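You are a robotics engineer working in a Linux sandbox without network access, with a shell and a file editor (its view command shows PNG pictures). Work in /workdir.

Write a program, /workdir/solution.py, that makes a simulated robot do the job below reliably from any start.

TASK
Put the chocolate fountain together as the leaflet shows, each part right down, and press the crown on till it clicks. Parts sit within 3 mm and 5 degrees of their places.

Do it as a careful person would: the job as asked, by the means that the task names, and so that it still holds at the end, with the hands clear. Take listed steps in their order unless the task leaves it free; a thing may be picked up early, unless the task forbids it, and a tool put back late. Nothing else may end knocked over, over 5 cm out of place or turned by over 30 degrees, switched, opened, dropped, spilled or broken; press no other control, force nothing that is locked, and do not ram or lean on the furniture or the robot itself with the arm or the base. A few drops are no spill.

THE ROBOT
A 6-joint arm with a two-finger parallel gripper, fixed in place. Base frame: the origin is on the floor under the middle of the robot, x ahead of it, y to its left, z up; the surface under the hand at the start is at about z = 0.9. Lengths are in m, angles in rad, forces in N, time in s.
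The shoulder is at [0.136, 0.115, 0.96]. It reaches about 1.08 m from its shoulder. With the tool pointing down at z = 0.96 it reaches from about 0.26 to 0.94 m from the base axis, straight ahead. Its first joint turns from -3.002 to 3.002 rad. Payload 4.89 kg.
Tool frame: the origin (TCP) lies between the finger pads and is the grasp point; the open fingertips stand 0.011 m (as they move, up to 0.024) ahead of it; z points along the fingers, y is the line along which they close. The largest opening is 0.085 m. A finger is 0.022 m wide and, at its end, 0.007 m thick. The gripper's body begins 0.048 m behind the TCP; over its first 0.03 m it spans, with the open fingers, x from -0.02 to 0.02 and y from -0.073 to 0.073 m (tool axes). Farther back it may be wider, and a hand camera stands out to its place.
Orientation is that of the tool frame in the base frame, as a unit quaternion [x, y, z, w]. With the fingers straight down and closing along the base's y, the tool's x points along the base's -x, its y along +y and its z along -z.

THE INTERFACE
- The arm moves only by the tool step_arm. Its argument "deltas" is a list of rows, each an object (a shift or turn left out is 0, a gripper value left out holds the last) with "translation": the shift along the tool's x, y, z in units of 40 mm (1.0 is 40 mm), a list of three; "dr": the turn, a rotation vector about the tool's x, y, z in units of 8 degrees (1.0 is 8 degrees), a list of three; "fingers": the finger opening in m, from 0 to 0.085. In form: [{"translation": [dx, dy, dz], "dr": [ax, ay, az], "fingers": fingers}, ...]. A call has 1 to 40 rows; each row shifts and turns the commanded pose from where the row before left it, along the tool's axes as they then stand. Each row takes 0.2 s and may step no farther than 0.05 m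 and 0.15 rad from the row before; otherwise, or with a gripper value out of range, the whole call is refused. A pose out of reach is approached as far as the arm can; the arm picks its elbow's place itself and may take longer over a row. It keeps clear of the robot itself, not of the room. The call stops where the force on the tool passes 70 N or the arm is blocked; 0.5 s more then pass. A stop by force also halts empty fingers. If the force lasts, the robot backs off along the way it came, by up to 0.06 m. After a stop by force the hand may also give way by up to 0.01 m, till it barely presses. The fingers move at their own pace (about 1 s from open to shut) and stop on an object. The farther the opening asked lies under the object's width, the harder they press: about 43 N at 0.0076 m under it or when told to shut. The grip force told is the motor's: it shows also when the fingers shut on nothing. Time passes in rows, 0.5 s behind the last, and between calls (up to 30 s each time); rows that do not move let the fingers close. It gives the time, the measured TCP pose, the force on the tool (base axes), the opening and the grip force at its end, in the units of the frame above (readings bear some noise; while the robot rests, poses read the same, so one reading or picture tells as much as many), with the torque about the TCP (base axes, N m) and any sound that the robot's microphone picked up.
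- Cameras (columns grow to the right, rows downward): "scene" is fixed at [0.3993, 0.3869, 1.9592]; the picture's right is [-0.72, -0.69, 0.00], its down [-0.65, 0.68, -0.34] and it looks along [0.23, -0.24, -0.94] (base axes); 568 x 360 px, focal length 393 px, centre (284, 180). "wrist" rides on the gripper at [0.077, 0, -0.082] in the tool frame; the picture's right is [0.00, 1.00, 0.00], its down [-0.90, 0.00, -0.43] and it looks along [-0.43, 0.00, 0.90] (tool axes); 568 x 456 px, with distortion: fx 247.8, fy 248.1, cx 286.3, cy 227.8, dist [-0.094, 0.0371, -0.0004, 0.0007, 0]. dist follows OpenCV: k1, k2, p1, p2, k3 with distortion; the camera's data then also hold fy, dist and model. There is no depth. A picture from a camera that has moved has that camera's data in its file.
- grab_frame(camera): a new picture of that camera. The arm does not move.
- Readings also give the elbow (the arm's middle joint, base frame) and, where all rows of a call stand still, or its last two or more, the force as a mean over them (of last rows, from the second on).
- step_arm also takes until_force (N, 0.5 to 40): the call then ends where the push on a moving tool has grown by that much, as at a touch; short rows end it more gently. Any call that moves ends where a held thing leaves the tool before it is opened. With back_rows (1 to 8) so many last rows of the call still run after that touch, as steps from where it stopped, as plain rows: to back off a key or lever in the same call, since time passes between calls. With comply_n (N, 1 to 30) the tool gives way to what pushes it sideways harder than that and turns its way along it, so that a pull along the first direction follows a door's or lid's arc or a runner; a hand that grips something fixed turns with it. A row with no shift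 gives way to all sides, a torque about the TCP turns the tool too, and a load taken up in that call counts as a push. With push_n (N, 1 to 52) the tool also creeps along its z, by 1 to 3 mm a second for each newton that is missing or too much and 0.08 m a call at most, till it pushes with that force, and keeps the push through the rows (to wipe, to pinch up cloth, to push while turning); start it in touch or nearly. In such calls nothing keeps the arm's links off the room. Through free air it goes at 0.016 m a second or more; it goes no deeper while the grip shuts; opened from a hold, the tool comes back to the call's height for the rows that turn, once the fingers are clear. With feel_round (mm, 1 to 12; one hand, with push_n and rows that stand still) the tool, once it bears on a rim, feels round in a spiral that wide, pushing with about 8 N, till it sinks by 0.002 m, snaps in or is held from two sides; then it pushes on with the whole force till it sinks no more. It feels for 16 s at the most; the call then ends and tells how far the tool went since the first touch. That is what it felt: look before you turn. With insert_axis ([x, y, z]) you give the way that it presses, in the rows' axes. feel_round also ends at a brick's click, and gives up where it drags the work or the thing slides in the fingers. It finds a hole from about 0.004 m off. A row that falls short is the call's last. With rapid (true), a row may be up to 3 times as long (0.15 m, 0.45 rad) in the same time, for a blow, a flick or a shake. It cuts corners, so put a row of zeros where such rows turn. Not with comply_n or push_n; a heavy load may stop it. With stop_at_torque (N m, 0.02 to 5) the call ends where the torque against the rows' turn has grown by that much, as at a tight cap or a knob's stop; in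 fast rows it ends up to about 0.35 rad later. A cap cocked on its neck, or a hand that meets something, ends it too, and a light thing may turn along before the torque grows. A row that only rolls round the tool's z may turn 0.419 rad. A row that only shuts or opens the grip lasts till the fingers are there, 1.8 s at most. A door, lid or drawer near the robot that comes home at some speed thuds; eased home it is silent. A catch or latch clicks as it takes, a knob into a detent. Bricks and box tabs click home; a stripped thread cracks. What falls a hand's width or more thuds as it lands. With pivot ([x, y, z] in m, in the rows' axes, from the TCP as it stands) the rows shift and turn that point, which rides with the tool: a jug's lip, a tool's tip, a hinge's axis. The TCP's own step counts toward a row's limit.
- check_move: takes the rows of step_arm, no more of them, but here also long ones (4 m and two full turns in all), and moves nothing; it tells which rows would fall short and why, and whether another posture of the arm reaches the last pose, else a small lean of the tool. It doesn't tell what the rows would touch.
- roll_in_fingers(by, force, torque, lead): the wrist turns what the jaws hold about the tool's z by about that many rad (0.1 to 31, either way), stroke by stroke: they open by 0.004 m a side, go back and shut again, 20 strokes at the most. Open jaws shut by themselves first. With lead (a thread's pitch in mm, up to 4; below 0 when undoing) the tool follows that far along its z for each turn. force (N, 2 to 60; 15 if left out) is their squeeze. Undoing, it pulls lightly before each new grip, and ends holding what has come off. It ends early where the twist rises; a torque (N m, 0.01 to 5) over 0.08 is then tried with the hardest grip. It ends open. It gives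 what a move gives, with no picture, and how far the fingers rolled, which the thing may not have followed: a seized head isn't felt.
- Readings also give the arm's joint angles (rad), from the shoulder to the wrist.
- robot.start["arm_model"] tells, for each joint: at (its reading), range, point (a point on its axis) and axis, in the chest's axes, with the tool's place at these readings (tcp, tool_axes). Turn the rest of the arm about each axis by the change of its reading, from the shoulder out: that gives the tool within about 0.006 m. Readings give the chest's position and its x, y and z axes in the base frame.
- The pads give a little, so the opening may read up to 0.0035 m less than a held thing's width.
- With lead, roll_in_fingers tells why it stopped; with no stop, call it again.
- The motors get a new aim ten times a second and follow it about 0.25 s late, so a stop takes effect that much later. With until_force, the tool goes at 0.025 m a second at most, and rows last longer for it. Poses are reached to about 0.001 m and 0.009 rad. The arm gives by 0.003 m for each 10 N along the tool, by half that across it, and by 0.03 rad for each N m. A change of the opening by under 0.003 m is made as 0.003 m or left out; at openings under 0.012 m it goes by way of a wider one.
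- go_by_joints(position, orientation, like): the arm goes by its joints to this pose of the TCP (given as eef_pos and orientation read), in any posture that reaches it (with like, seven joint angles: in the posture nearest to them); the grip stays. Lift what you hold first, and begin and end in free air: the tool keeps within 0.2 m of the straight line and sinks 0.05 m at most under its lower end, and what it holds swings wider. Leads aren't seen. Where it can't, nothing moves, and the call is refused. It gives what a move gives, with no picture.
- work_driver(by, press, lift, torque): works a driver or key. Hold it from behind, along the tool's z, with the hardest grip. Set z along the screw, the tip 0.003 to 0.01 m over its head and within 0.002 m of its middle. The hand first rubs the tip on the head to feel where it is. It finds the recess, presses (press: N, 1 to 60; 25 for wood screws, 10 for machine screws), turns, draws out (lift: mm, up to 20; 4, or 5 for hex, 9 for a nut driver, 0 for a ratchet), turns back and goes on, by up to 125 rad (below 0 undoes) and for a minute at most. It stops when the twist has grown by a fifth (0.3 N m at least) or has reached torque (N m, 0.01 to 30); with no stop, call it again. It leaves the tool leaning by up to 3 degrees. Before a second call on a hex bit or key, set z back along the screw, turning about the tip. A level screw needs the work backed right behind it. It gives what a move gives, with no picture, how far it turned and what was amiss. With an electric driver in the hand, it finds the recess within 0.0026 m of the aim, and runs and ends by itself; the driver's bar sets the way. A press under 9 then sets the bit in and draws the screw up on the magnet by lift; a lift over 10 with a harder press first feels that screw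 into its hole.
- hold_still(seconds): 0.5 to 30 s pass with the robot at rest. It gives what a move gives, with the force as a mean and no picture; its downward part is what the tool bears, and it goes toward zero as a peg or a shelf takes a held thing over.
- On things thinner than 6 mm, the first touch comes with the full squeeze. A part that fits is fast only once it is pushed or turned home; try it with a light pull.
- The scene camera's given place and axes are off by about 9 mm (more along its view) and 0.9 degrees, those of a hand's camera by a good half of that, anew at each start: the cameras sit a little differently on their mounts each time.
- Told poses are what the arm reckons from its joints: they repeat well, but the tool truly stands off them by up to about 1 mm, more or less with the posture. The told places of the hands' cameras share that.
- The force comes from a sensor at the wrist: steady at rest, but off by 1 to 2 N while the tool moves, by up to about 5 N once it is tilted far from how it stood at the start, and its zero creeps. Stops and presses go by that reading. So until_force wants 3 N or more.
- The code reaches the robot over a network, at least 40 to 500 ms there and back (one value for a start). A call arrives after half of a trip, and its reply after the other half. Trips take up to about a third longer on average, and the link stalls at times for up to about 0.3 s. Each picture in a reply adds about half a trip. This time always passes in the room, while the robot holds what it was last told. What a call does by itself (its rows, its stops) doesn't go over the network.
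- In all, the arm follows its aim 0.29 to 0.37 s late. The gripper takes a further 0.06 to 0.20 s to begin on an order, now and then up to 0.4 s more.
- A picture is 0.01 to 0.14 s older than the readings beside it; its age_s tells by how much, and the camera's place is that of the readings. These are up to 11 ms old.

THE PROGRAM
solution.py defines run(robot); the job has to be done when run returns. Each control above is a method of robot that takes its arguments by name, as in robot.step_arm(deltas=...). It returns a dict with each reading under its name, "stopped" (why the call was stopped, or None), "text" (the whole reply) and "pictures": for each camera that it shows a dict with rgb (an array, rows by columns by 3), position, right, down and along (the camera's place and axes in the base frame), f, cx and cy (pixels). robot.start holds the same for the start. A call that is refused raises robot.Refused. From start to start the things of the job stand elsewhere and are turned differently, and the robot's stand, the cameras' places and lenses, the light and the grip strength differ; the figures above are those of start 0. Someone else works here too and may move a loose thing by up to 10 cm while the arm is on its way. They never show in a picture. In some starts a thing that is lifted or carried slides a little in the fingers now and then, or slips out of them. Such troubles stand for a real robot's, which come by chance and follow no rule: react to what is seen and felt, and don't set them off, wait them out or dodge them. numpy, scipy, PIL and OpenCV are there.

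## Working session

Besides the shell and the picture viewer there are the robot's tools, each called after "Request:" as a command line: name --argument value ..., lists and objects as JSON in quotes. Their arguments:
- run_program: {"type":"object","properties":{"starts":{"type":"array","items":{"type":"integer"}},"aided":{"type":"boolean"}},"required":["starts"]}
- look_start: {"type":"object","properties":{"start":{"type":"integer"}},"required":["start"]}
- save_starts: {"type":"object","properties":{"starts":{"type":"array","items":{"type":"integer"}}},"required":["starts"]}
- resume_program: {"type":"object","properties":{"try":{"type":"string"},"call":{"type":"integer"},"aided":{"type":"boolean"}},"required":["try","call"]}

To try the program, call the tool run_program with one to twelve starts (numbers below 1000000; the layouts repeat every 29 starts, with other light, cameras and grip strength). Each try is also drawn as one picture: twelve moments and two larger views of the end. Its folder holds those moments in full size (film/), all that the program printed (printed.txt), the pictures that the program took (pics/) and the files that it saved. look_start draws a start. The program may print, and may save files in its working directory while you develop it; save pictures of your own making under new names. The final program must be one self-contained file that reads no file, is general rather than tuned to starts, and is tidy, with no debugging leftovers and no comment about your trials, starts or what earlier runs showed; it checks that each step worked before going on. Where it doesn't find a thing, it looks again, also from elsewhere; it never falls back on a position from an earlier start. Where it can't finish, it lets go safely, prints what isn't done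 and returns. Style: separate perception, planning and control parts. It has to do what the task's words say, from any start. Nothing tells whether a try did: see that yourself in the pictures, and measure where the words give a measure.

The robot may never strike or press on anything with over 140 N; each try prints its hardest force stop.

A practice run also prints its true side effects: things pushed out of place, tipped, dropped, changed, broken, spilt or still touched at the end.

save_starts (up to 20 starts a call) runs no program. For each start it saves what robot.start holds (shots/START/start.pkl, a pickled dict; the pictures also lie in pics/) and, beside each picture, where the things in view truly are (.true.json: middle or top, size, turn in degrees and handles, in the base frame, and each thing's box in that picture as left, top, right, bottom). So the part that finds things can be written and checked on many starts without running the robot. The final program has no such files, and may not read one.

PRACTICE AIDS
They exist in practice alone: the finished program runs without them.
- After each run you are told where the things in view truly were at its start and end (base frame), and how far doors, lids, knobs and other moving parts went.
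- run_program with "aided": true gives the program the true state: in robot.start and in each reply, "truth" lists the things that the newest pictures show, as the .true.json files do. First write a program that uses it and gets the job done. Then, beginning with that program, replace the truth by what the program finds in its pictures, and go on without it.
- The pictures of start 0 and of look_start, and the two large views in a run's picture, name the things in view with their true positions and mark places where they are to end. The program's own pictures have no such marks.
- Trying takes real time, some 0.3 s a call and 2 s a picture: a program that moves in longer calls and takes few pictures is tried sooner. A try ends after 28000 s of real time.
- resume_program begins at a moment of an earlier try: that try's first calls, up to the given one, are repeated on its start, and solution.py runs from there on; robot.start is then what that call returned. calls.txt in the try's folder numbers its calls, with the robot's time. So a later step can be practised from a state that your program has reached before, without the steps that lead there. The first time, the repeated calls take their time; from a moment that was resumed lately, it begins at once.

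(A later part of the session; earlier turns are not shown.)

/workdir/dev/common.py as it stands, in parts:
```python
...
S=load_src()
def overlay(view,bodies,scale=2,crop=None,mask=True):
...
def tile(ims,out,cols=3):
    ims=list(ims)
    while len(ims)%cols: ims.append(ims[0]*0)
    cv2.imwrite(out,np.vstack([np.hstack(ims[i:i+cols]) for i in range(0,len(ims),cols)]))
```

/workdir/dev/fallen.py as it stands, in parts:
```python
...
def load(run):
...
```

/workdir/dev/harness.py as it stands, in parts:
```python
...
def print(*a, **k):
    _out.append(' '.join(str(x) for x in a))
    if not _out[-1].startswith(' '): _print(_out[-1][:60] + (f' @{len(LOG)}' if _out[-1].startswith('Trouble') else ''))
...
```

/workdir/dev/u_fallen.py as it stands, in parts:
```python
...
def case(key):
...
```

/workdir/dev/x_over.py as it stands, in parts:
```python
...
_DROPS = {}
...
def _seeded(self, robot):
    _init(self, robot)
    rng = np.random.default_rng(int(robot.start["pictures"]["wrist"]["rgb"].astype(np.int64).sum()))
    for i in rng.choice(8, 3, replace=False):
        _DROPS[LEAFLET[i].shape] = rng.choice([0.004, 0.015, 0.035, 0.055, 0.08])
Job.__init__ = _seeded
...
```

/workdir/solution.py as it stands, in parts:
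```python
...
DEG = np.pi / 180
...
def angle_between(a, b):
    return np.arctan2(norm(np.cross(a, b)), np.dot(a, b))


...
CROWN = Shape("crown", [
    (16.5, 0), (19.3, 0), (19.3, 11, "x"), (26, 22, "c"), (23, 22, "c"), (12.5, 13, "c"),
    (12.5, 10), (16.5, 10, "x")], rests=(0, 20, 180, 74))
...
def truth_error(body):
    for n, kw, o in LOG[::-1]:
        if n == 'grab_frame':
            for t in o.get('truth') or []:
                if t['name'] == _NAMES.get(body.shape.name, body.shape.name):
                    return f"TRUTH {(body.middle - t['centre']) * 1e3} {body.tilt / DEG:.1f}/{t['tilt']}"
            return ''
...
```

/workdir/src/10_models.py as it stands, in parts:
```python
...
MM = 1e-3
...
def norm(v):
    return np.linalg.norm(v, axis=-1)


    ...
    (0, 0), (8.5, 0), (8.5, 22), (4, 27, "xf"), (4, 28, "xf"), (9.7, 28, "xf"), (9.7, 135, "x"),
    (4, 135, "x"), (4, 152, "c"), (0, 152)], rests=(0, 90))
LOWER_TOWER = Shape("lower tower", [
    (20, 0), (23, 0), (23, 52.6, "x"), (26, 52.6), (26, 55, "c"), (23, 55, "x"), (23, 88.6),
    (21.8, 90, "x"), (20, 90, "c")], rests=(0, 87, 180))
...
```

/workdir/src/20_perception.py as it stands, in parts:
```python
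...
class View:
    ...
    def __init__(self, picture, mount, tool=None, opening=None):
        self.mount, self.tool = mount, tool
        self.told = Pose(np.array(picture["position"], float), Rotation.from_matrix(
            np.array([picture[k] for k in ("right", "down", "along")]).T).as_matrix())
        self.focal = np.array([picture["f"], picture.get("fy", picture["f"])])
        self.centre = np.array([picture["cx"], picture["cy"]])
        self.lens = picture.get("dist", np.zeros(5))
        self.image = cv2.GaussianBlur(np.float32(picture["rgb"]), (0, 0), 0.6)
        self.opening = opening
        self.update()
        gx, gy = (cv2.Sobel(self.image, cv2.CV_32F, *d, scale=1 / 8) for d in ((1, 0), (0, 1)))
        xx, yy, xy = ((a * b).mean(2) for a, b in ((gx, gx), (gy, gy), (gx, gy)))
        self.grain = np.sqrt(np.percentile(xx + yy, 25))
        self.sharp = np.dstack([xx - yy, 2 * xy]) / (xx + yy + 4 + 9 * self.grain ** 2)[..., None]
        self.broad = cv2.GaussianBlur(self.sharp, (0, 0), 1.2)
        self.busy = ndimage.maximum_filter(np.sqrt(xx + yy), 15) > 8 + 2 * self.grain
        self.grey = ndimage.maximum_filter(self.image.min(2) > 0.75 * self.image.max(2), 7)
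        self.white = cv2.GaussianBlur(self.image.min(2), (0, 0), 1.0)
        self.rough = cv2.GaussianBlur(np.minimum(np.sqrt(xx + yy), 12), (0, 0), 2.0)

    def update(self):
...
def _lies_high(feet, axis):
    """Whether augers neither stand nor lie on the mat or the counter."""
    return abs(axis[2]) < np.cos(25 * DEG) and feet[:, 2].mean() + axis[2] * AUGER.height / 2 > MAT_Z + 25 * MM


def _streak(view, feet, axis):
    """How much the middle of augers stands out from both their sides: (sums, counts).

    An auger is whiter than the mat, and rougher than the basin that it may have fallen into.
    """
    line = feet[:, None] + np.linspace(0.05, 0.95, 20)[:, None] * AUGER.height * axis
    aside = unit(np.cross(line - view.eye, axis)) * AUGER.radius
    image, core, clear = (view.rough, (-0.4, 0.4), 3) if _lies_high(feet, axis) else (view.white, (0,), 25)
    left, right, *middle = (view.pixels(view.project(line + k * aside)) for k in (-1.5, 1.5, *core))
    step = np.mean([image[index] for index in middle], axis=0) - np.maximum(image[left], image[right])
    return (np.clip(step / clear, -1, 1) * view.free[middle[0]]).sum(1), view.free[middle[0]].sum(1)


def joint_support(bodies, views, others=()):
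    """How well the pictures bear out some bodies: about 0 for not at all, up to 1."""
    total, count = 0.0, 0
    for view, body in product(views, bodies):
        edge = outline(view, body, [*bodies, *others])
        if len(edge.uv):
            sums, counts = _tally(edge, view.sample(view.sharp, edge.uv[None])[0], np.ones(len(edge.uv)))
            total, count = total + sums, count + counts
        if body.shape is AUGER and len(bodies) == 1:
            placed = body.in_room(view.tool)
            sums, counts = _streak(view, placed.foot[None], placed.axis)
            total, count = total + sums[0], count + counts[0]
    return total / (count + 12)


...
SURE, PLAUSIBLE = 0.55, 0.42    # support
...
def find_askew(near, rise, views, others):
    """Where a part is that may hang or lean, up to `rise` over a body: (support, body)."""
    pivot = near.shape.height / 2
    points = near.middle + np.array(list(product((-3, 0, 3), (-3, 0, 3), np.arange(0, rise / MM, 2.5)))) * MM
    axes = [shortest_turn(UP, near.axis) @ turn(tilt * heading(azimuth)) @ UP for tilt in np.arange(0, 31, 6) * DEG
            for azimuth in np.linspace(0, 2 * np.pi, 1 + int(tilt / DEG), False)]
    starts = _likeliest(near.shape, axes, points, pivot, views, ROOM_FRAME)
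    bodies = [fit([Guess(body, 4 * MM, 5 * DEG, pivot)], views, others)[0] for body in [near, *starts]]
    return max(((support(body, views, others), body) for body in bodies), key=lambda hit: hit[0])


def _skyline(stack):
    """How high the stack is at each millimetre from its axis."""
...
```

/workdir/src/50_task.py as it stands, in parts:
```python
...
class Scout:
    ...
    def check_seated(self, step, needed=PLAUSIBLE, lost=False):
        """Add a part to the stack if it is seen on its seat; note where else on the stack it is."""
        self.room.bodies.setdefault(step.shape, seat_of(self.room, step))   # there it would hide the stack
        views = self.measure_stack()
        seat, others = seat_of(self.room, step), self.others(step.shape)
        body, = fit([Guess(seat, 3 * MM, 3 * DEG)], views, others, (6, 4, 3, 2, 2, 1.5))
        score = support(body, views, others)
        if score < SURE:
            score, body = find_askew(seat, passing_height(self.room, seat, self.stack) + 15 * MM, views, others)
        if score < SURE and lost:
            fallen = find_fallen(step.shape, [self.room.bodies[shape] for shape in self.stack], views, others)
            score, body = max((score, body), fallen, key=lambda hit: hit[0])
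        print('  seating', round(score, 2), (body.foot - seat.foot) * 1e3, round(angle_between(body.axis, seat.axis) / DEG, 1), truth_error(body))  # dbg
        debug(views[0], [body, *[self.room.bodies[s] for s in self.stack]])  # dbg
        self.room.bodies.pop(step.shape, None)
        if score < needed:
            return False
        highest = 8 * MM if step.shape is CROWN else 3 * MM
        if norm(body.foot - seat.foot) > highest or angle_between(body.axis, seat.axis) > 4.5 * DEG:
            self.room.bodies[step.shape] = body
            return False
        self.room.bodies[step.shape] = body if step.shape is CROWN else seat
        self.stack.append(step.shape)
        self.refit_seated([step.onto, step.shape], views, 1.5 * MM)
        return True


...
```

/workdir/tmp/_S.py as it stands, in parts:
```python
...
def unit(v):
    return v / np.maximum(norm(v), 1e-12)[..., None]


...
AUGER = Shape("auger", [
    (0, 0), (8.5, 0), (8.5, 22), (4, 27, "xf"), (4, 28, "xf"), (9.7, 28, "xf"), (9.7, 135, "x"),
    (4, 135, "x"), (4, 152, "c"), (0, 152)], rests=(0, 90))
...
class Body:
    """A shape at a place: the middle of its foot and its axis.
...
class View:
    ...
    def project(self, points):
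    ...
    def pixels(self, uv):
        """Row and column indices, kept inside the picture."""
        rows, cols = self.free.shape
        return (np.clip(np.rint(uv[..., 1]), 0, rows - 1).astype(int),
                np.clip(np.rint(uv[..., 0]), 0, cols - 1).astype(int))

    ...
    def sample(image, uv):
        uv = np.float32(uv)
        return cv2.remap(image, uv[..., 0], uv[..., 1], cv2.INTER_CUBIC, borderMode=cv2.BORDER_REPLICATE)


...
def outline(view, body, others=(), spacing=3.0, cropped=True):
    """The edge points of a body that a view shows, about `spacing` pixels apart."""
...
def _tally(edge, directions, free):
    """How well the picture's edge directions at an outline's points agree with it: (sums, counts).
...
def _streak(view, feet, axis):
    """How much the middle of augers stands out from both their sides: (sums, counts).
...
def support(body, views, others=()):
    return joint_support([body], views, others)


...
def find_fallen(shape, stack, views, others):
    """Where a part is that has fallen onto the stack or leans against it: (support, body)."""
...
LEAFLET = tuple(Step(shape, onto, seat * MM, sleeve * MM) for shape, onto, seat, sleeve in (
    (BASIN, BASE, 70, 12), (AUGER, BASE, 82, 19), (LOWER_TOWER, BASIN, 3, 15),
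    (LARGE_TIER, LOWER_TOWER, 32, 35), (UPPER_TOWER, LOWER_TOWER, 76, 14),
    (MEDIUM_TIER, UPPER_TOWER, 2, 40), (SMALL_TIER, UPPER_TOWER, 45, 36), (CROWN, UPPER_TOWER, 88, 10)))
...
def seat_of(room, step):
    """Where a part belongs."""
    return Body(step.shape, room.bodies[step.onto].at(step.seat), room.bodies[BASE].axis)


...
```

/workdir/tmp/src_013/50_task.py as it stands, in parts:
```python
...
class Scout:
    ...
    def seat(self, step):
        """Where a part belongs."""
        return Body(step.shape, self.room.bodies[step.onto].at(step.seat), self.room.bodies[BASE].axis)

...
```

```bash
cd /workdir; grep -A12 "#9 @196" runs/045_start6/dbg.txt | cut -c1-150; cat dev/fallen.py; cat dev/u_fallen.py; ls runs/045_start6/pics | sed -n 1,400p | grep -c png; grep -n "grab" runs/045_start6/calls.txt | awk -F: '$1>188 && $1<206'; ls runs/045_start6/pics | grep -E "^(19|20)[0-9]" | head -30
```

```text
  seating 0.42 [-25.26 -90.16  38.67] 107.4 TRUTH [ 0.1   2.4  -0.61] 107.3/105 #9 @196
 auger
     seen large tier 0.81
     seen small tier 0.72
     seen lower tower 0.68
     seen upper tower 0.54
     seen auger 0.22
gone: auger
     seen large tier 0.83
     seen medium tier 0.85
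     seen small tier 0.76
     seen lower tower 0.67
     seen upper tower 0.63
"""Views of a try after its forced drops, with the truth."""
from common import *
import re
S.truth_error=lambda b:''
NAMES={'base':'fountain base','basin':'fountain basin','crown':'fountain crown'}
def load(run):
    run='/workdir/runs/'+run
    st,L=pickle.load(open(run+'/log.pkl','rb')); txt=open(run+'/dbg.txt').read()
    mount=S.Mount(); mount.error=np.array(re.search(r' mount \[(.*?)\]',txt)[1].split(),float)/[1e3,1e3,1e3,57.3,57.3,57.3]
    files=sorted(glob.glob(run+'/pics/*_wrist.png'),key=lambda f:int(os.path.basename(f).split('_')[0]))[1:]
    pos=[np.array(json.load(open(f[:-3]+'json'))['position']) for f in files]
    out={};k=0;last=None
    for i,(n,kw,o) in enumerate(L):
        if 'eef_pos' in o and n!='grab_frame': last=o
        if n=='grab_frame' and kw['camera']=='wrist':
            p=o['pictures']['wrist']
            while S.norm(pos[k]-p['position'])>2e-4: k+=1
            out[i+1]=(files[k],p,last,o.get('truth')); k=min(k+1,len(files)-1)
    def view(c):
        f,p,o,t=out[c]
        return S.View({**p,'rgb':cv2.imread(f)[:,:,::-1]},mount,S.Pose(np.array(o['eef_pos']),S.Rotation.from_quat(o['orientation']).as_matrix()),o['opening'])
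    return out,view,txt
if __name__=='__main__':
    ims=[]
    for s,c in ((1,60),(6,54),(7,32),(10,32)):
        out,view,txt=load(f'044_start{s}')
        cs=[k for k in out if k>c][:2]; print(cs,[t for t in out[cs[0]][3] if t['name'] in('auger',)][:s==1])
        ims+=[overlay(view(k),[],1,(130,10,440,270),False) for k in cs]
    tile(ims[0::2]+ims[1::2],'/workdir/tmp/m.png',4)
from fallen import *
import time
CASES={'1':('044_start1',60,S.AUGER,1),'6':('044_start6',54,S.AUGER,1),'7':('044_start7',32,S.BASIN,0),'10':('044_start10',32,S.BASIN,0)}
def case(key):
    run,c,shape,n=CASES[key]
    out,view,txt=load(run)
    cs=[k for k in out if k>c]
    truth={t['name']:t for k in cs[:8][::-1] for t in out[k][3]}
    base=S.Body(S.BASE,np.append(truth['fountain base']['centre'][:2],S.MAT_Z),S.UP)
    room=types.SimpleNamespace(bodies={S.BASE:base})
    for st in S.LEAFLET[:n]: room.bodies[st.shape]=S.seat_of(room,st)
    return shape,list(room.bodies.values()),[view(k) for k in cs[:7]],truth[NAMES.get(shape.name,shape.name)]
if __name__=='__main__':
  for key in sys.argv[2:]:
    shape,stack,views,t=case(key)
    views=eval(sys.argv[1])
    t0=time.time(); s,b=S.find_fallen(shape,stack,views,stack)
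    print(key,round(time.time()-t0),'s',round(s,2),(b.middle-t['centre'])*1e3,round(b.tilt/S.DEG),t['tilt'])
    print('   ',[(round(s,2),round(S.norm(b.middle-t['centre'])*1e3),round(b.tilt/S.DEG)) for s,b,a in sorted(S.find_fallen.all,key=lambda h:-h[0])[:40:4]].__repr__().replace('np.float64',''))
200
190:190 438.6 s grab_frame
192:192 441.4 s grab_frame
194:194 466.1 s grab_frame
196:196 471.0 s grab_frame
198:198 485.5 s grab_frame
200:200 489.4 s grab_frame
202:202 493.7 s grab_frame
204:204 496.8 s grab_frame
193_wrist.json
193_wrist.png
195_wrist.json
195_wrist.png
197_wrist.json
197_wrist.png
200_wrist.json
200_wrist.png
204_wrist.json
204_wrist.png
207_wrist.json
207_wrist.png
```

```bash
cd /workdir/dev; cat common.py | head -50; cat > u6.py <<'EOF'
from fallen import *
out,view,txt=load('045_start6')
t=[t for t in out[196][3] if t['name']=='auger'][0]; print(t)
tb=[t for t in out[196][3] if t['name']=='fountain base'][0]
base=S.Body(S.BASE,np.append(tb['centre'][:2],S.MAT_Z),S.UP)
room=types.SimpleNamespace(bodies={S.BASE:base}); room.bodies[S.BASIN]=S.seat_of(room,S.LEAFLET[0]); stack=list(room.bodies.values())
V=[view(k) for k in (194,196,198,200)]
s,b=S.find_fallen(S.AUGER,stack,V[:2],stack); print(s,b)
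pickle.dump((b.foot,b.axis),open('/workdir/tmp/u6.pkl','wb'))
ims=[]
for v in V:
    e=S.outline(v,b,stack); sm,c=S._tally(e,v.sample(v.sharp,e.uv[None])[0],np.ones(len(e.uv))); st=S._streak(v,b.foot[None],b.axis)
    print(round(S.support(b,[v],stack),2),sm,c,st)
    u=v.project(b.middle).astype(int); box=(max(u[0]-100,0),max(u[1]-90,0),max(u[0]-100,0)+200,max(u[1]-90,0)+180)
    ims+=[overlay(v,[],1.6,box,False),overlay(v,[b],1.6,box,False)]
tile(ims[0::2]+ims[1::2],'/workdir/tmp/m.png',4)
EOF
python3 u6.py
```

```text
import sys,glob,pickle,json,types,os
import numpy as np,cv2
np.set_printoptions(precision=2,suppress=True,linewidth=160)
def load_src():
    m=types.ModuleType('S');sys.modules['S']=m
    src=''.join(open(f).read() for f in sorted(glob.glob('/workdir/src/*.py')))
    open('/workdir/tmp/_S.py','w').write(src)
    exec(compile(src,'/workdir/tmp/_S.py','exec'),m.__dict__);return m
S=load_src()
def overlay(view,bodies,scale=2,crop=None,mask=True):
    im=np.uint8(np.clip(view.image,0,255))[:,:,::-1].copy()
    if mask:
        e=cv2.morphologyEx(np.uint8(view.free),cv2.MORPH_GRADIENT,np.ones((2,2),np.uint8))>0; im[e]=(255,0,255)
    im=cv2.resize(im,None,fx=scale,fy=scale,interpolation=cv2.INTER_CUBIC)
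    for b in bodies:
        e=S.outline(view,b,bodies)
        if not len(e.uv): continue
        off,w=S.find_edges(view,e,2)
        for p,o,k in zip(e.uv,off,w):
            cv2.circle(im,tuple(np.int32(((p+.5)*scale-.5)*16).tolist()),14,(0,255,0) if k>0 and abs(o)<.7 else (0,0,255),-1,cv2.LINE_AA,4)
    if crop: im=im[int(crop[1]*scale):int(crop[3]*scale),int(crop[0]*scale):int(crop[2]*scale)]
    return im[::-1,::-1].copy()
def tile(ims,out,cols=3):
    ims=list(ims)
    while len(ims)%cols: ims.append(ims[0]*0)
    cv2.imwrite(out,np.vstack([np.hstack(ims[i:i+cols]) for i in range(0,len(ims),cols)]))
{'name': 'auger', 'centre': [0.817, 0.198, 1.006], 'size': [0.02, 0.02, 0.152], 'yaw': -157.0, 'tilt': 105, 'foot_top_z': [0.972, 1.039]}
0.5267961477458606 Body(shape=<S.Shape object at 0x7f2a1e392d50>, foot=array([0.82, 0.13, 1.03]), axis=array([-0.07,  0.96, -0.28]), held=False)
0.46 34.42527813993153 46.0 (array([1.65], dtype=float32), array([20]))
0.51 36.870149166686616 44.0 (array([1.86], dtype=float32), array([20]))
0.34 25.467525024175043 35.0 (array([-2.7], dtype=float32), array([20]))
0.42 30.67660303805319 44.0 (array([0.9], dtype=float32), array([20]))
```

View /workdir/tmp/m.png

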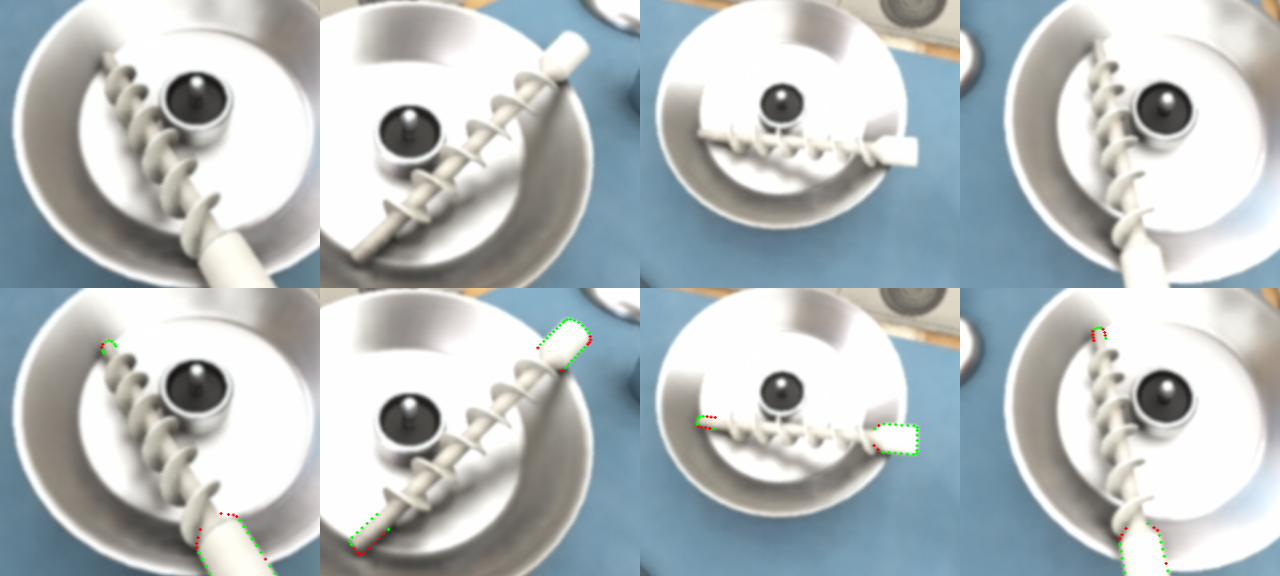

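```bash
cd /workdir/dev; cat > u6b.py <<'EOF'
from fallen import *
from u_fallen import case
out,view,txt=load('045_start6')
f,a=pickle.load(open('/workdir/tmp/u6.pkl','rb')); b=S.Body(S.AUGER,f,a)
sets=[(b,[view(k) for k in (194,196,198,200)])]
for key in '16':
    shape,stack,views,t=case(key); s,b=S.find_fallen(shape,stack,views[:2],stack); print(s,b.middle-t['centre']); sets.append((b,views[:2]))
pickle.dump([(b.foot,b.axis) for b,_ in sets],open('/workdir/tmp/u6b.pkl','wb'))
h=np.arange(30,134,2.)
P=np.arange(14,30,1.); print(P)
for b,V in sets:
  for v in V:
    line=b.foot+h[:,None]*1e-3*b.axis; aside=S.unit(np.cross(line-v.eye,b.axis))*S.AUGER.radius
    for ks in ((-.7,.7),(-.35,.35)):
        amp=0
        for k in ks:
            I=v.white[v.pixels(v.project(line+k*aside))]; I=I-I.mean()
            amp=amp+np.abs(np.exp(2j*np.pi*h[None]/P[:,None])@I)/len(h)/2
        print(ks[1],np.round(amp).astype(int))
EOF
python3 u6b.py
```

```text
0.5673476519085047 [-0. -0. -0.]
0.4822753842632475 [ 0. -0. -0.]
[14. 15. 16. 17. 18. 19. 20. 21. 22. 23. 24. 25. 26. 27. 28. 29.]
0.7 [ 8 10  6 12 19 20 17 13 11  8  8  8  7  6  5  3]
0.35 [ 2  4  2  7 12 14 13 10  6  3  2  3  3  3  3  2]
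0.7 [5 7 6 8 9 8 8 8 7 7 8 9 9 9 9 9]
0.35 [1 2 4 6 6 7 7 4 3 3 4 5 5 5 4 3]
0.7 [ 4  5  9 10  9  7  4  6  9 10  9  7  5  4  4  5]
0.35 [2 2 5 7 8 7 4 2 3 4 4 4 3 2 2 2]
0.7 [ 4  5  4 11 16 16 15 12 10  7  6  7  8  8  8  8]
0.35 [ 2  3  2  5 10 12 11  8  5  3  3  4  4  4  4  3]
0.7 [ 2  4 10 16 18 16 11  7  7  7  6  5  3  3  3  4]
0.35 [ 1  3  3  5  9 11 11  8  5  2  2  3  3  3  2  2]
0.7 [ 7  4  7 10 11 11  8  5  2  4  7  9 10 10  9  8]
0.35 [2 2 3 3 4 5 5 4 2 2 2 2 2 3 3 3]
0.7 [ 3  6 10 12 12 12 12 11  8  6  5  5  5  5  4  3]
0.35 [ 2  3  3  6  9 10  8  5  3  2  2  3  3  2  2  1]
0.7 [ 4  7  9 13 14 11  9  8  8  6  5  3  3  3  3  3]
0.35 [ 2  6  4  7 12 13 10  7  3  1  1  2  2  2  1  1]
```

```bash
cd /workdir; python3 - <<'EOF'
p='src/20_perception.py'; s=open(p).read()
old=s[s.index('def _streak(view, feet, axis):'):s.index('def joint_support(')]
new='''def _streak(view, feet, axis):
    """How much the shafts of augers look like one: (sums, counts).

    An auger is whiter than the mat; in the bright basin, only the ripple of its flights shows.
    """
    high = _lies_high(feet, axis)
    heights = np.arange(28, 135, 4) * MM if high else np.linspace(0.05, 0.95, 20) * AUGER.height
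    line = feet[:, None] + heights[:, None] * axis
    aside = unit(np.cross(line - view.eye, axis)) * AUGER.radius * (0.5 if high else 1.5)
    left, middle, right = (view.pixels(view.project(line + k * aside)) for k in (-1, 0, 1))
    free = view.free[middle]
    if high:
        wave = np.exp(2j * np.pi * heights[1:] / AUGER_PITCH)
        ripple = sum(np.abs(np.tanh(np.diff(view.white[side]) / 10) * free[:, 1:] @ wave) for side in (left, right))
        return 1.5 * ripple - 0.4 * free.sum(1), free.sum(1)
    step = view.white[middle] - np.maximum(view.white[left], view.white[right])
    return (np.clip(step / 25, -1, 1) * free).sum(1), free.sum(1)


'''
s=s.replace(old,new)
s=s.replace("        self.rough = cv2.GaussianBlur(np.minimum(np.sqrt(xx + yy), 12), (0, 0), 2.0)\n","")
s=s.replace("    return max(((support(body, views, others), body) for body in bodies), key=lambda hit: hit[0])\n\n\ndef find_near","    find_fallen.all = [(support(body, views, others), body, a) for body, a in zip(bodies, starts)]  # dbg\n    return max(((support(body, views, others), body) for body in bodies), key=lambda hit: hit[0])\n\n\ndef find_near")
open(p,'w').write(s)
p='src/10_models.py'; s=open(p).read()
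s=s.replace('''rests=(0, 90))
LOWER_TOWER''','''rests=(0, 90))
AUGER_PITCH = 18.3 * MM
LOWER_TOWER''')
open(p,'w').write(s)
EOF
cd dev; cat > u6c.py <<'EOF'
from fallen import *
from u_fallen import case
import time
def stack_of(out,c):
    tb=[t for k in out if k>=c for t in out[k][3] if t['name']=='fountain base'][0]
    base=S.Body(S.BASE,np.append(tb['centre'][:2],S.MAT_Z),S.UP)
    room=types.SimpleNamespace(bodies={S.BASE:base}); room.bodies[S.BASIN]=S.seat_of(room,S.LEAFLET[0]); return list(room.bodies.values())
for run,cs in (('045_start6',(194,196,198,200)),('044_start1',60),('044_start6',54),('045_start1',61),('045_start7',59),('045_start13',36)):
    out,view,txt=load(run)
    if isinstance(cs,int): cs=[k for k in out if k>cs][:2]
    stack=stack_of(out,cs[0]); V=[view(k) for k in cs]
    t=[t for k in list(out) if k>=cs[0] for t in out[k][3] if t['name']=='auger'][0]
    t0=time.time(); s,b=S.find_fallen(S.AUGER,stack,V[:2],stack)
    print(run,round(time.time()-t0),round(s,2),(b.middle-t['centre'])*1e3,[round(S.support(b,[v],stack),2) for v in V],[round(S._streak(v,b.foot[None],b.axis)[0][0]/27,2) for v in V])
    print('   ',[(round(s,2),round(S.norm(b.middle-t['centre'])*1e3)) for s,b,a in sorted(S.find_fallen.all,key=lambda h:-h[0])[:40:4]].__repr__().replace('np.float64',''))
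EOF
python3 u6c.py | sed 's/np.float64//g'
```

```text
045_start6 10 0.76 [ 0.49 -0.01 -1.15] [(0.78), (0.63), (0.51), (0.68)] [(1.14), (0.55), (0.42), (0.87)]
    [((0.76), 1), ((0.57), 6), ((0.42), 7), ((0.33), 7), ((0.3), 56), ((0.26), 56), ((0.24), 32), ((0.21), 62), ((0.16), 89), ((0.12), 83)]
044_start1 10 0.61 [-0.79  0.67  0.15] [(0.68), (0.47)] [(1.05), (0.26)]
    [((0.61), 1), ((0.44), 4), ((0.34), 4), ((0.31), 9), ((0.28), 26), ((0.26), 1), ((0.25), 38), ((0.23), 54), ((0.21), 65), ((0.18), 50)]
044_start6 10 0.68 [ 0.05 -0.13 -1.05] [(0.6), (0.65)] [(0.7), (0.86)]
    [((0.68), 1), ((0.45), 5), ((0.33), 1), ((0.28), 1), ((0.24), 8), ((0.21), 7), ((0.19), 14), ((0.15), 97), ((0.11), 37), ((0.08), 41)]
045_start1 10 0.26 [-124.87   56.31  102.95] [(0.27), (0.21)] [(0.32), (0.19)]
    [((0.26), 171), ((0.24), 171), ((0.22), 166), ((0.21), 171), ((0.19), 150), ((0.18), 244), ((0.17), 162), ((0.14), 172), ((0.13), 165), ((0.1), 180)]
045_start7 10 0.36 [-90.98  14.4   61.95] [(0.0), (0.36)] [(0.0), (0.62)]
    [((0.36), 111), ((0.24), 105), ((0.22), 115), ((0.21), 126), ((0.2), 186), ((0.19), 109), ((0.17), 236), ((0.15), 109), ((0.13), 109), ((0.1), 114)]
045_start13 10 0.46 [-52.53 112.58  77.1 ] [(0.38), (0.31)] [(0.36), (0.29)]
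    [((0.46), 146), ((0.38), 158), ((0.32), 135), ((0.31), 151), ((0.27), 137), ((0.22), 185), ((0.18), 170), ((0.13), 146), ((0.11), 145), ((0.05), 139)]
```

```bash
cd /workdir; python3 - <<'EOF'
p='src/20_perception.py'; s=open(p).read()
s=s.replace("        return 1.5 * ripple - 0.4 * free.sum(1), free.sum(1)\n","        return np.minimum(1.5 * ripple - 0.4 * free.sum(1), free.sum(1)), free.sum(1)\n")
s=s.replace("    find_fallen.all = [(support(body, views, others), body, a) for body, a in zip(bodies, starts)]  # dbg\n","")
open(p,'w').write(s)
p='src/50_task.py'; s=open(p).read()
s=s.replace('''            fallen = find_fallen(step.shape, [self.room.bodies[shape] for shape in self.stack], views, others)
            score, body = max((score, body), fallen, key=lambda hit: hit[0])
''','''            fallen = find_fallen(step.shape, [self.room.bodies[shape] for shape in self.stack], views, others)
            print('  fallen', round(fallen[0], 2), truth_error(fallen[1]))  # dbg
            score, body = fallen if fallen[0] > SURE else (score, body)
''')
s=s.replace('''        highest = 8 * MM if step.shape is CROWN else 3 * MM
        if norm(body.foot - seat.foot) > highest or angle_between(body.axis, seat.axis) > 4.5 * DEG:
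''','''        off = min(norm(body.foot - seat.foot), norm(body.middle - seat.middle))
        if off > (8 if step.shape is CROWN else 3) * MM or angle_between(body.axis, seat.axis) > 4.5 * DEG:
''')
open(p,'w').write(s)
s=open('dev/x_over.py').read()
s=s.replace('''    for i in rng.choice(8, 3, replace=False):
        _DROPS[LEAFLET[i].shape] = rng.choice([0.004, 0.015, 0.035, 0.055, 0.08])''','''    for i in (1, 2, 4):
        _DROPS[LEAFLET[i].shape] = rng.choice([0.045, 0.055, 0.07, 0.08])''')
open('dev/x_basin.py','w').write(s)
EOF
./build.sh final; awk 'length>120{print FILENAME": "FNR": "length}' solution.py; ./build.sh dev/x_basin.py
```

```text
(no output)
```

Request:
run_program --starts '[6,3,11,14,16,19]' --aided true

```text
start 6: the program ran to its end; ended at 1324 s after 495 calls; force stops 0; side effects: none; picture: runs/046_start6/film.png
truly, at the start (base frame, m): fountain base middle [0.847, 0.218, 0.958], turned -15.0 degrees; fountain basin middle [0.851, 0.476, 0.925], turned 14.0 degrees; auger middle [0.885, 0.02, 0.984], turned -90.0 degrees; lower tower middle [0.794, 0.001, 0.953], turned 12.0 degrees; upper tower middle [0.672, 0.42, 0.957], turned -144.0 degrees; large tier middle [0.885, -0.115, 0.925], turned -90.0 degrees; medium tier middle [0.735, -0.138, 0.924], turned 171.0 degrees; small tier middle [0.674, 0.308, 0.922], turned -115.0 degrees; fountain crown middle [0.68, 0.532, 0.919], turned 165.0 degrees
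truly, at the end (base frame, m): fountain base middle [0.847, 0.218, 0.958], turned -15.0 degrees; fountain basin middle [0.847, 0.218, 0.995], turned 0.0 degrees; auger middle [0.847, 0.218, 1.066], turned -80.0 degrees; lower tower middle [0.838, 0.181, 1.028], turned -1.0 degrees; upper tower middle [0.672, 0.42, 0.957], turned -144.0 degrees; large tier middle [0.885, -0.115, 0.925], turned -90.0 degrees; medium tier middle [0.735, -0.138, 0.924], turned 171.0 degrees; small tier middle [0.674, 0.308, 0.922], turned -115.0 degrees; fountain crown middle [0.68, 0.532, 0.919], turned 165.0 degrees
truly, parts that move: salad spinner lid turns from 0 (shut) to 100 (open) degrees: -0 at the start, -0 to -0 on the way, -0 at the end; spinner basket turns from 0 (shut) to 360 (open) degrees: 0 at the start, 0 to 0 on the way, 0 at the end; salad spinner crank turns from 0 (shut) to 360 (open) degrees: 0 at the start, 0 to 0 on the way, 0 at the end; citrus press ram slides from 0 (shut) to 45 (open) mm: 0 at the start, 0 to 0 on the way, 0 at the end
Trouble: DROP auger 80: r17 h101 t100. @62
again: auger
[call 162 heard: thud]
Trouble: DROP lower tower 55: r39 h120 t5. @164
Trouble: the lower tower is not to be found. @277
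Trouble: the lower tower is not to be found. @388
Trouble: the lower tower is not to be found. @491
Giving up: the lower tower is not to be found.
Not done: set on the lower tower, set on the large tier, set

start 3: the program ran to its end; ended at 1204 s after 481 calls; force stops 0; side effects: none; picture: runs/046_start3/film.png
truly, at the start (base frame, m): fountain base middle [0.724, 0.236, 0.958], turned 82.0 degrees; fountain basin middle [0.78, 0.583, 0.925], turned 5.0 degrees; auger middle [0.785, 0.12, 0.984], turned -90.0 degrees; lower tower middle [0.711, 0.097, 0.953], turned 7.0 degrees; upper tower middle [0.581, 0.526, 0.957], turned 95.0 degrees; large tier middle [0.769, -0.069, 0.925], turned -89.0 degrees; medium tier middle [0.592, -0.022, 0.924], turned 75.0 degrees; small tier middle [0.615, 0.41, 0.922], turned -90.0 degrees; fountain crown middle [0.596, 0.608, 0.919], turned -119.0 degrees
truly, at the end (base frame, m): fountain base middle [0.724, 0.236, 0.958], turned 82.0 degrees; fountain basin middle [0.724, 0.237, 0.995], turned -10.0 degrees; auger middle [0.724, 0.237, 1.066], turned 143.0 degrees; lower tower middle [0.727, 0.199, 1.028], turned 21.0 degrees; upper tower middle [0.581, 0.526, 0.957], turned 95.0 degrees; large tier middle [0.769, -0.069, 0.925], turned -89.0 degrees; medium tier middle [0.592, -0.022, 0.924], turned 75.0 degrees; small tier middle [0.615, 0.41, 0.922], turned -90.0 degrees; fountain crown middle [0.596, 0.608, 0.919], turned -119.0 degrees
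truly, parts that move: salad spinner lid turns from 0 (shut) to 100 (open) degrees: -0 at the start, -0 to -0 on the way, -0 at the end; salad spinner crank turns from 0 (shut) to 360 (open) degrees: 0 at the start, 0 to 0 on the way, 0 at the end; spinner basket turns from 0 (shut) to 360 (open) degrees: 0 at the start, 0 to 0 on the way, 0 at the end; citrus press ram slides from 0 (shut) to 45 (open) mm: 0 at the start, 0 to 0 on the way, 0 at the end
Trouble: DROP auger 55: r30 h98 t79. @60
Trouble: DROP lower tower 55: r38 h120 t5. @164
Trouble: the lower tower is not to be found. @265
Trouble: the lower tower is not to be found. @376
Trouble: the lower tower is not to be found. @476
Giving up: the lower tower is not to be found.
Not done: set on the lower tower, set on the large tier, set

start 11: the program ran to its end; ended at 1064 s after 462 calls; force stops 0; side effects: none; picture: runs/046_start11/film.png
truly, at the start (base frame, m): fountain base middle [0.834, 0.234, 0.958], turned -73.0 degrees; fountain basin middle [0.86, 0.54, 0.925], turned -90.0 degrees; auger middle [0.885, 0.12, 0.984], turned -90.0 degrees; lower tower middle [0.687, 0.127, 0.953], turned -180.0 degrees; upper tower middle [0.705, 0.51, 0.957], turned -90.0 degrees; large tier middle [0.799, -0.102, 0.925], turned -4.0 degrees; medium tier middle [0.649, 0.004, 0.923], turned 165.0 degrees; small tier middle [0.695, 0.412, 0.922], turned 26.0 degrees; fountain crown middle [0.68, 0.615, 0.919], turned -54.0 degrees
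truly, at the end (base frame, m): fountain base middle [0.834, 0.234, 0.958], turned -73.0 degrees; fountain basin middle [0.834, 0.234, 0.995], turned -105.0 degrees; lower tower middle [0.834, 0.233, 1.026], turned 167.0 degrees; upper tower middle [0.834, 0.233, 1.106], turned -94.0 degrees; large tier middle [0.834, 0.233, 1.031], turned 27.0 degrees; medium tier middle [0.834, 0.233, 1.076], turned 134.0 degrees; small tier middle [0.834, 0.233, 1.117], turned -4.0 degrees; fountain crown middle [0.834, 0.233, 1.156], turned -84.0 degrees
truly, parts that move: salad spinner lid turns from 0 (shut) to 100 (open) degrees: -0 at the start, -0 to -0 on the way, -0 at the end; spinner basket turns from 0 (shut) to 360 (open) degrees: 0 at the start, 0 to 0 on the way, 0 at the end; salad spinner crank turns from 0 (shut) to 360 (open) degrees: 0 at the start, 0 to 0 on the way, 0 at the end
[call 60 heard: thud]
Trouble: DROP auger 70: r183 h10 t90. @62
[call 141 heard: thud]
Trouble: DROP lower tower 55: r39 h120 t6. @143
[call 273 heard: thud]
Trouble: DROP upper tower 45: r260 h20 t96. @275
Trouble: the stack does not show where it was. @316
The fountain is put together and its crown has clicked.

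start 14: the program ran to its end; ended at 570 s after 227 calls; force stops 0; side effects: none; picture: runs/046_start14/film.png
truly, at the start (base frame, m): fountain base middle [0.719, 0.058, 0.958], turned -108.0 degrees; fountain basin middle [0.86, 0.39, 0.925], turned -90.0 degrees; auger middle [0.885, -0.03, 0.984], turned -90.0 degrees; lower tower middle [0.893, 0.108, 0.953], turned -171.0 degrees; upper tower middle [0.663, 0.376, 0.957], turned -80.0 degrees; large tier middle [0.874, -0.195, 0.925], turned 78.0 degrees; medium tier middle [0.676, -0.146, 0.924], turned 157.0 degrees; small tier middle [0.675, 0.293, 0.922], turned -176.0 degrees; fountain crown middle [0.705, 0.45, 0.919], turned 90.0 degrees
truly, at the end (base frame, m): fountain base middle [0.719, 0.058, 0.958], turned -108.0 degrees; fountain basin middle [0.719, 0.058, 0.995], turned -112.0 degrees; auger middle [0.715, 0.057, 1.066], turned -173.0 degrees; lower tower middle [0.765, 0.062, 1.046], turned -159.0 degrees; upper tower middle [0.663, 0.376, 0.957], turned -80.0 degrees; large tier middle [0.874, -0.195, 0.925], turned 78.0 degrees; medium tier middle [0.676, -0.146, 0.924], turned 157.0 degrees; small tier middle [0.675, 0.293, 0.922], turned -176.0 degrees; fountain crown middle [0.705, 0.45, 0.919], turned 90.0 degrees
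truly, parts that move: salad spinner lid turns from 0 (shut) to 100 (open) degrees: -0 at the start, -0 to -0 on the way, -0 at the end; spinner basket turns from 0 (shut) to 360 (open) degrees: 0 at the start, 0 to 0 on the way, 0 at the end; salad spinner crank turns from 0 (shut) to 360 (open) degrees: 0 at the start, 0 to 0 on the way, 0 at the end; citrus press ram slides from 0 (shut) to 45 (open) mm: 0 at the start, 0 to 0 on the way, 0 at the end
Trouble: DROP auger 45: r45 h149 t0. @62
[call 159 heard: thud]
Trouble: DROP lower tower 80: r46 h138 t30. @161
Trouble: there is no way to grip the lower tower. @200
Trouble: there is no way to grip the lower tower. @212
Trouble: there is no way to grip the lower tower. @223
Giving up: there is no way to grip the lower tower.
Not done: set on the lower tower, set on the large tier, set

start 16: the program ran to its end; ended at 1205 s after 464 calls; force stops 0; side effects: fountain lower tower on the floor; picture: runs/046_start16/film.png
truly, at the start (base frame, m): fountain base middle [0.764, 0.118, 0.958], turned -91.0 degrees; fountain basin middle [0.85, 0.453, 0.925], turned 91.0 degrees; auger middle [0.878, -0.033, 0.984], turned -91.0 degrees; lower tower middle [0.755, 0.007, 0.953], turned -180.0 degrees; upper tower middle [0.681, 0.475, 0.957], turned 114.0 degrees; large tier middle [0.858, -0.21, 0.925], turned 180.0 degrees; medium tier middle [0.682, -0.126, 0.924], turned -176.0 degrees; small tier middle [0.791, 0.258, 0.922], turned -153.0 degrees; fountain crown middle [0.908, 0.25, 0.919], turned -135.0 degrees; blue draining board middle [0.809, 0.118, 0.912], turned -91.0 degrees
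truly, at the end (base frame, m): fountain base middle [0.764, 0.118, 0.958], turned -91.0 degrees; fountain basin middle [0.764, 0.118, 0.995], turned 75.0 degrees; auger middle [0.764, 0.118, 1.066], turned 5.0 degrees; upper tower middle [0.681, 0.475, 0.957], turned 114.0 degrees; large tier middle [0.858, -0.21, 0.925], turned 180.0 degrees; medium tier middle [0.684, -0.127, 0.924], turned -176.0 degrees; small tier middle [0.791, 0.258, 0.922], turned -153.0 degrees; fountain crown middle [0.908, 0.25, 0.919], turned -135.0 degrees; blue draining board middle [0.809, 0.118, 0.912], turned -91.0 degrees
truly, parts that move: salad spinner lid turns from 0 (shut) to 100 (open) degrees: -0 at the start, -0 to -0 on the way, -0 at the end; spinner basket turns from 0 (shut) to 360 (open) degrees: 0 at the start, 0 to 0 on the way, 0 at the end; salad spinner crank turns from 0 (shut) to 360 (open) degrees: 0 at the start, 0 to 0 on the way, 0 at the end
Trouble: DROP auger 45: r43 h149 t0. @59
[call 152 heard: thud]
[call 153 heard: thud, thud]
Trouble: DROP lower tower 80: r452 h-882 t87. @154
Trouble: the lower tower is not to be found. @256
Trouble: the lower tower is not to be found. @361
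Trouble: the lower tower is not to be found. @460
Giving up: the lower tower is not to be found.
Not done: set on the lower tower, set on the large tier, set

start 19: the program ran to its end; ended at 956 s after 372 calls; force stops 0; side effects: none; picture: runs/046_start19/film.png
truly, at the start (base frame, m): fountain base middle [0.805, 0.211, 0.958], turned -151.0 degrees; fountain basin middle [0.81, 0.44, 0.925], turned -90.0 degrees; auger middle [0.835, 0.02, 0.984], turned -90.0 degrees; lower tower middle [0.647, 0.007, 0.953], turned -25.0 degrees; upper tower middle [0.626, 0.467, 0.957], turned -89.0 degrees; large tier middle [0.835, -0.115, 0.925], turned -90.0 degrees; medium tier middle [0.641, -0.14, 0.924], turned 175.0 degrees; small tier middle [0.619, 0.312, 0.922], turned -138.0 degrees; fountain crown middle [0.657, 0.546, 0.919], turned 104.0 degrees; blue draining board middle [0.765, 0.17, 0.912], turned -90.0 degrees
truly, at the end (base frame, m): fountain base middle [0.805, 0.211, 0.958], turned -151.0 degrees; fountain basin middle [0.805, 0.211, 0.995], turned -105.0 degrees; auger middle [0.833, 0.104, 0.979], turned 118.0 degrees; lower tower middle [0.647, 0.007, 0.953], turned -25.0 degrees; upper tower middle [0.626, 0.467, 0.957], turned -89.0 degrees; large tier middle [0.835, -0.115, 0.925], turned -90.0 degrees; medium tier middle [0.641, -0.14, 0.924], turned 175.0 degrees; small tier middle [0.619, 0.312, 0.922], turned -138.0 degrees; fountain crown middle [0.657, 0.546, 0.919], turned 104.0 degrees; blue draining board middle [0.765, 0.17, 0.912], turned -90.0 degrees
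truly, parts that move: salad spinner lid turns from 0 (shut) to 100 (open) degrees: -0 at the start, -0 to -0 on the way, -0 at the end; spinner basket turns from 0 (shut) to 360 (open) degrees: 0 at the start, 0 to 0 on the way, 0 at the end; salad spinner crank turns from 0 (shut) to 360 (open) degrees: 0 at the start, 0 to 0 on the way, 0 at the end; citrus press ram slides from 0 (shut) to 45 (open) mm: 0 at the start, 0 to 0 on the way, 0 at the end
Trouble: DROP auger 70: r110 h71 t157. @61
Trouble: the auger is not to be found. @165
Trouble: the auger is not to be found. @262
Trouble: the auger is not to be found. @367
Giving up: the auger is not to be found.
Not done: set on the auger, set on the lower tower, set on t
```

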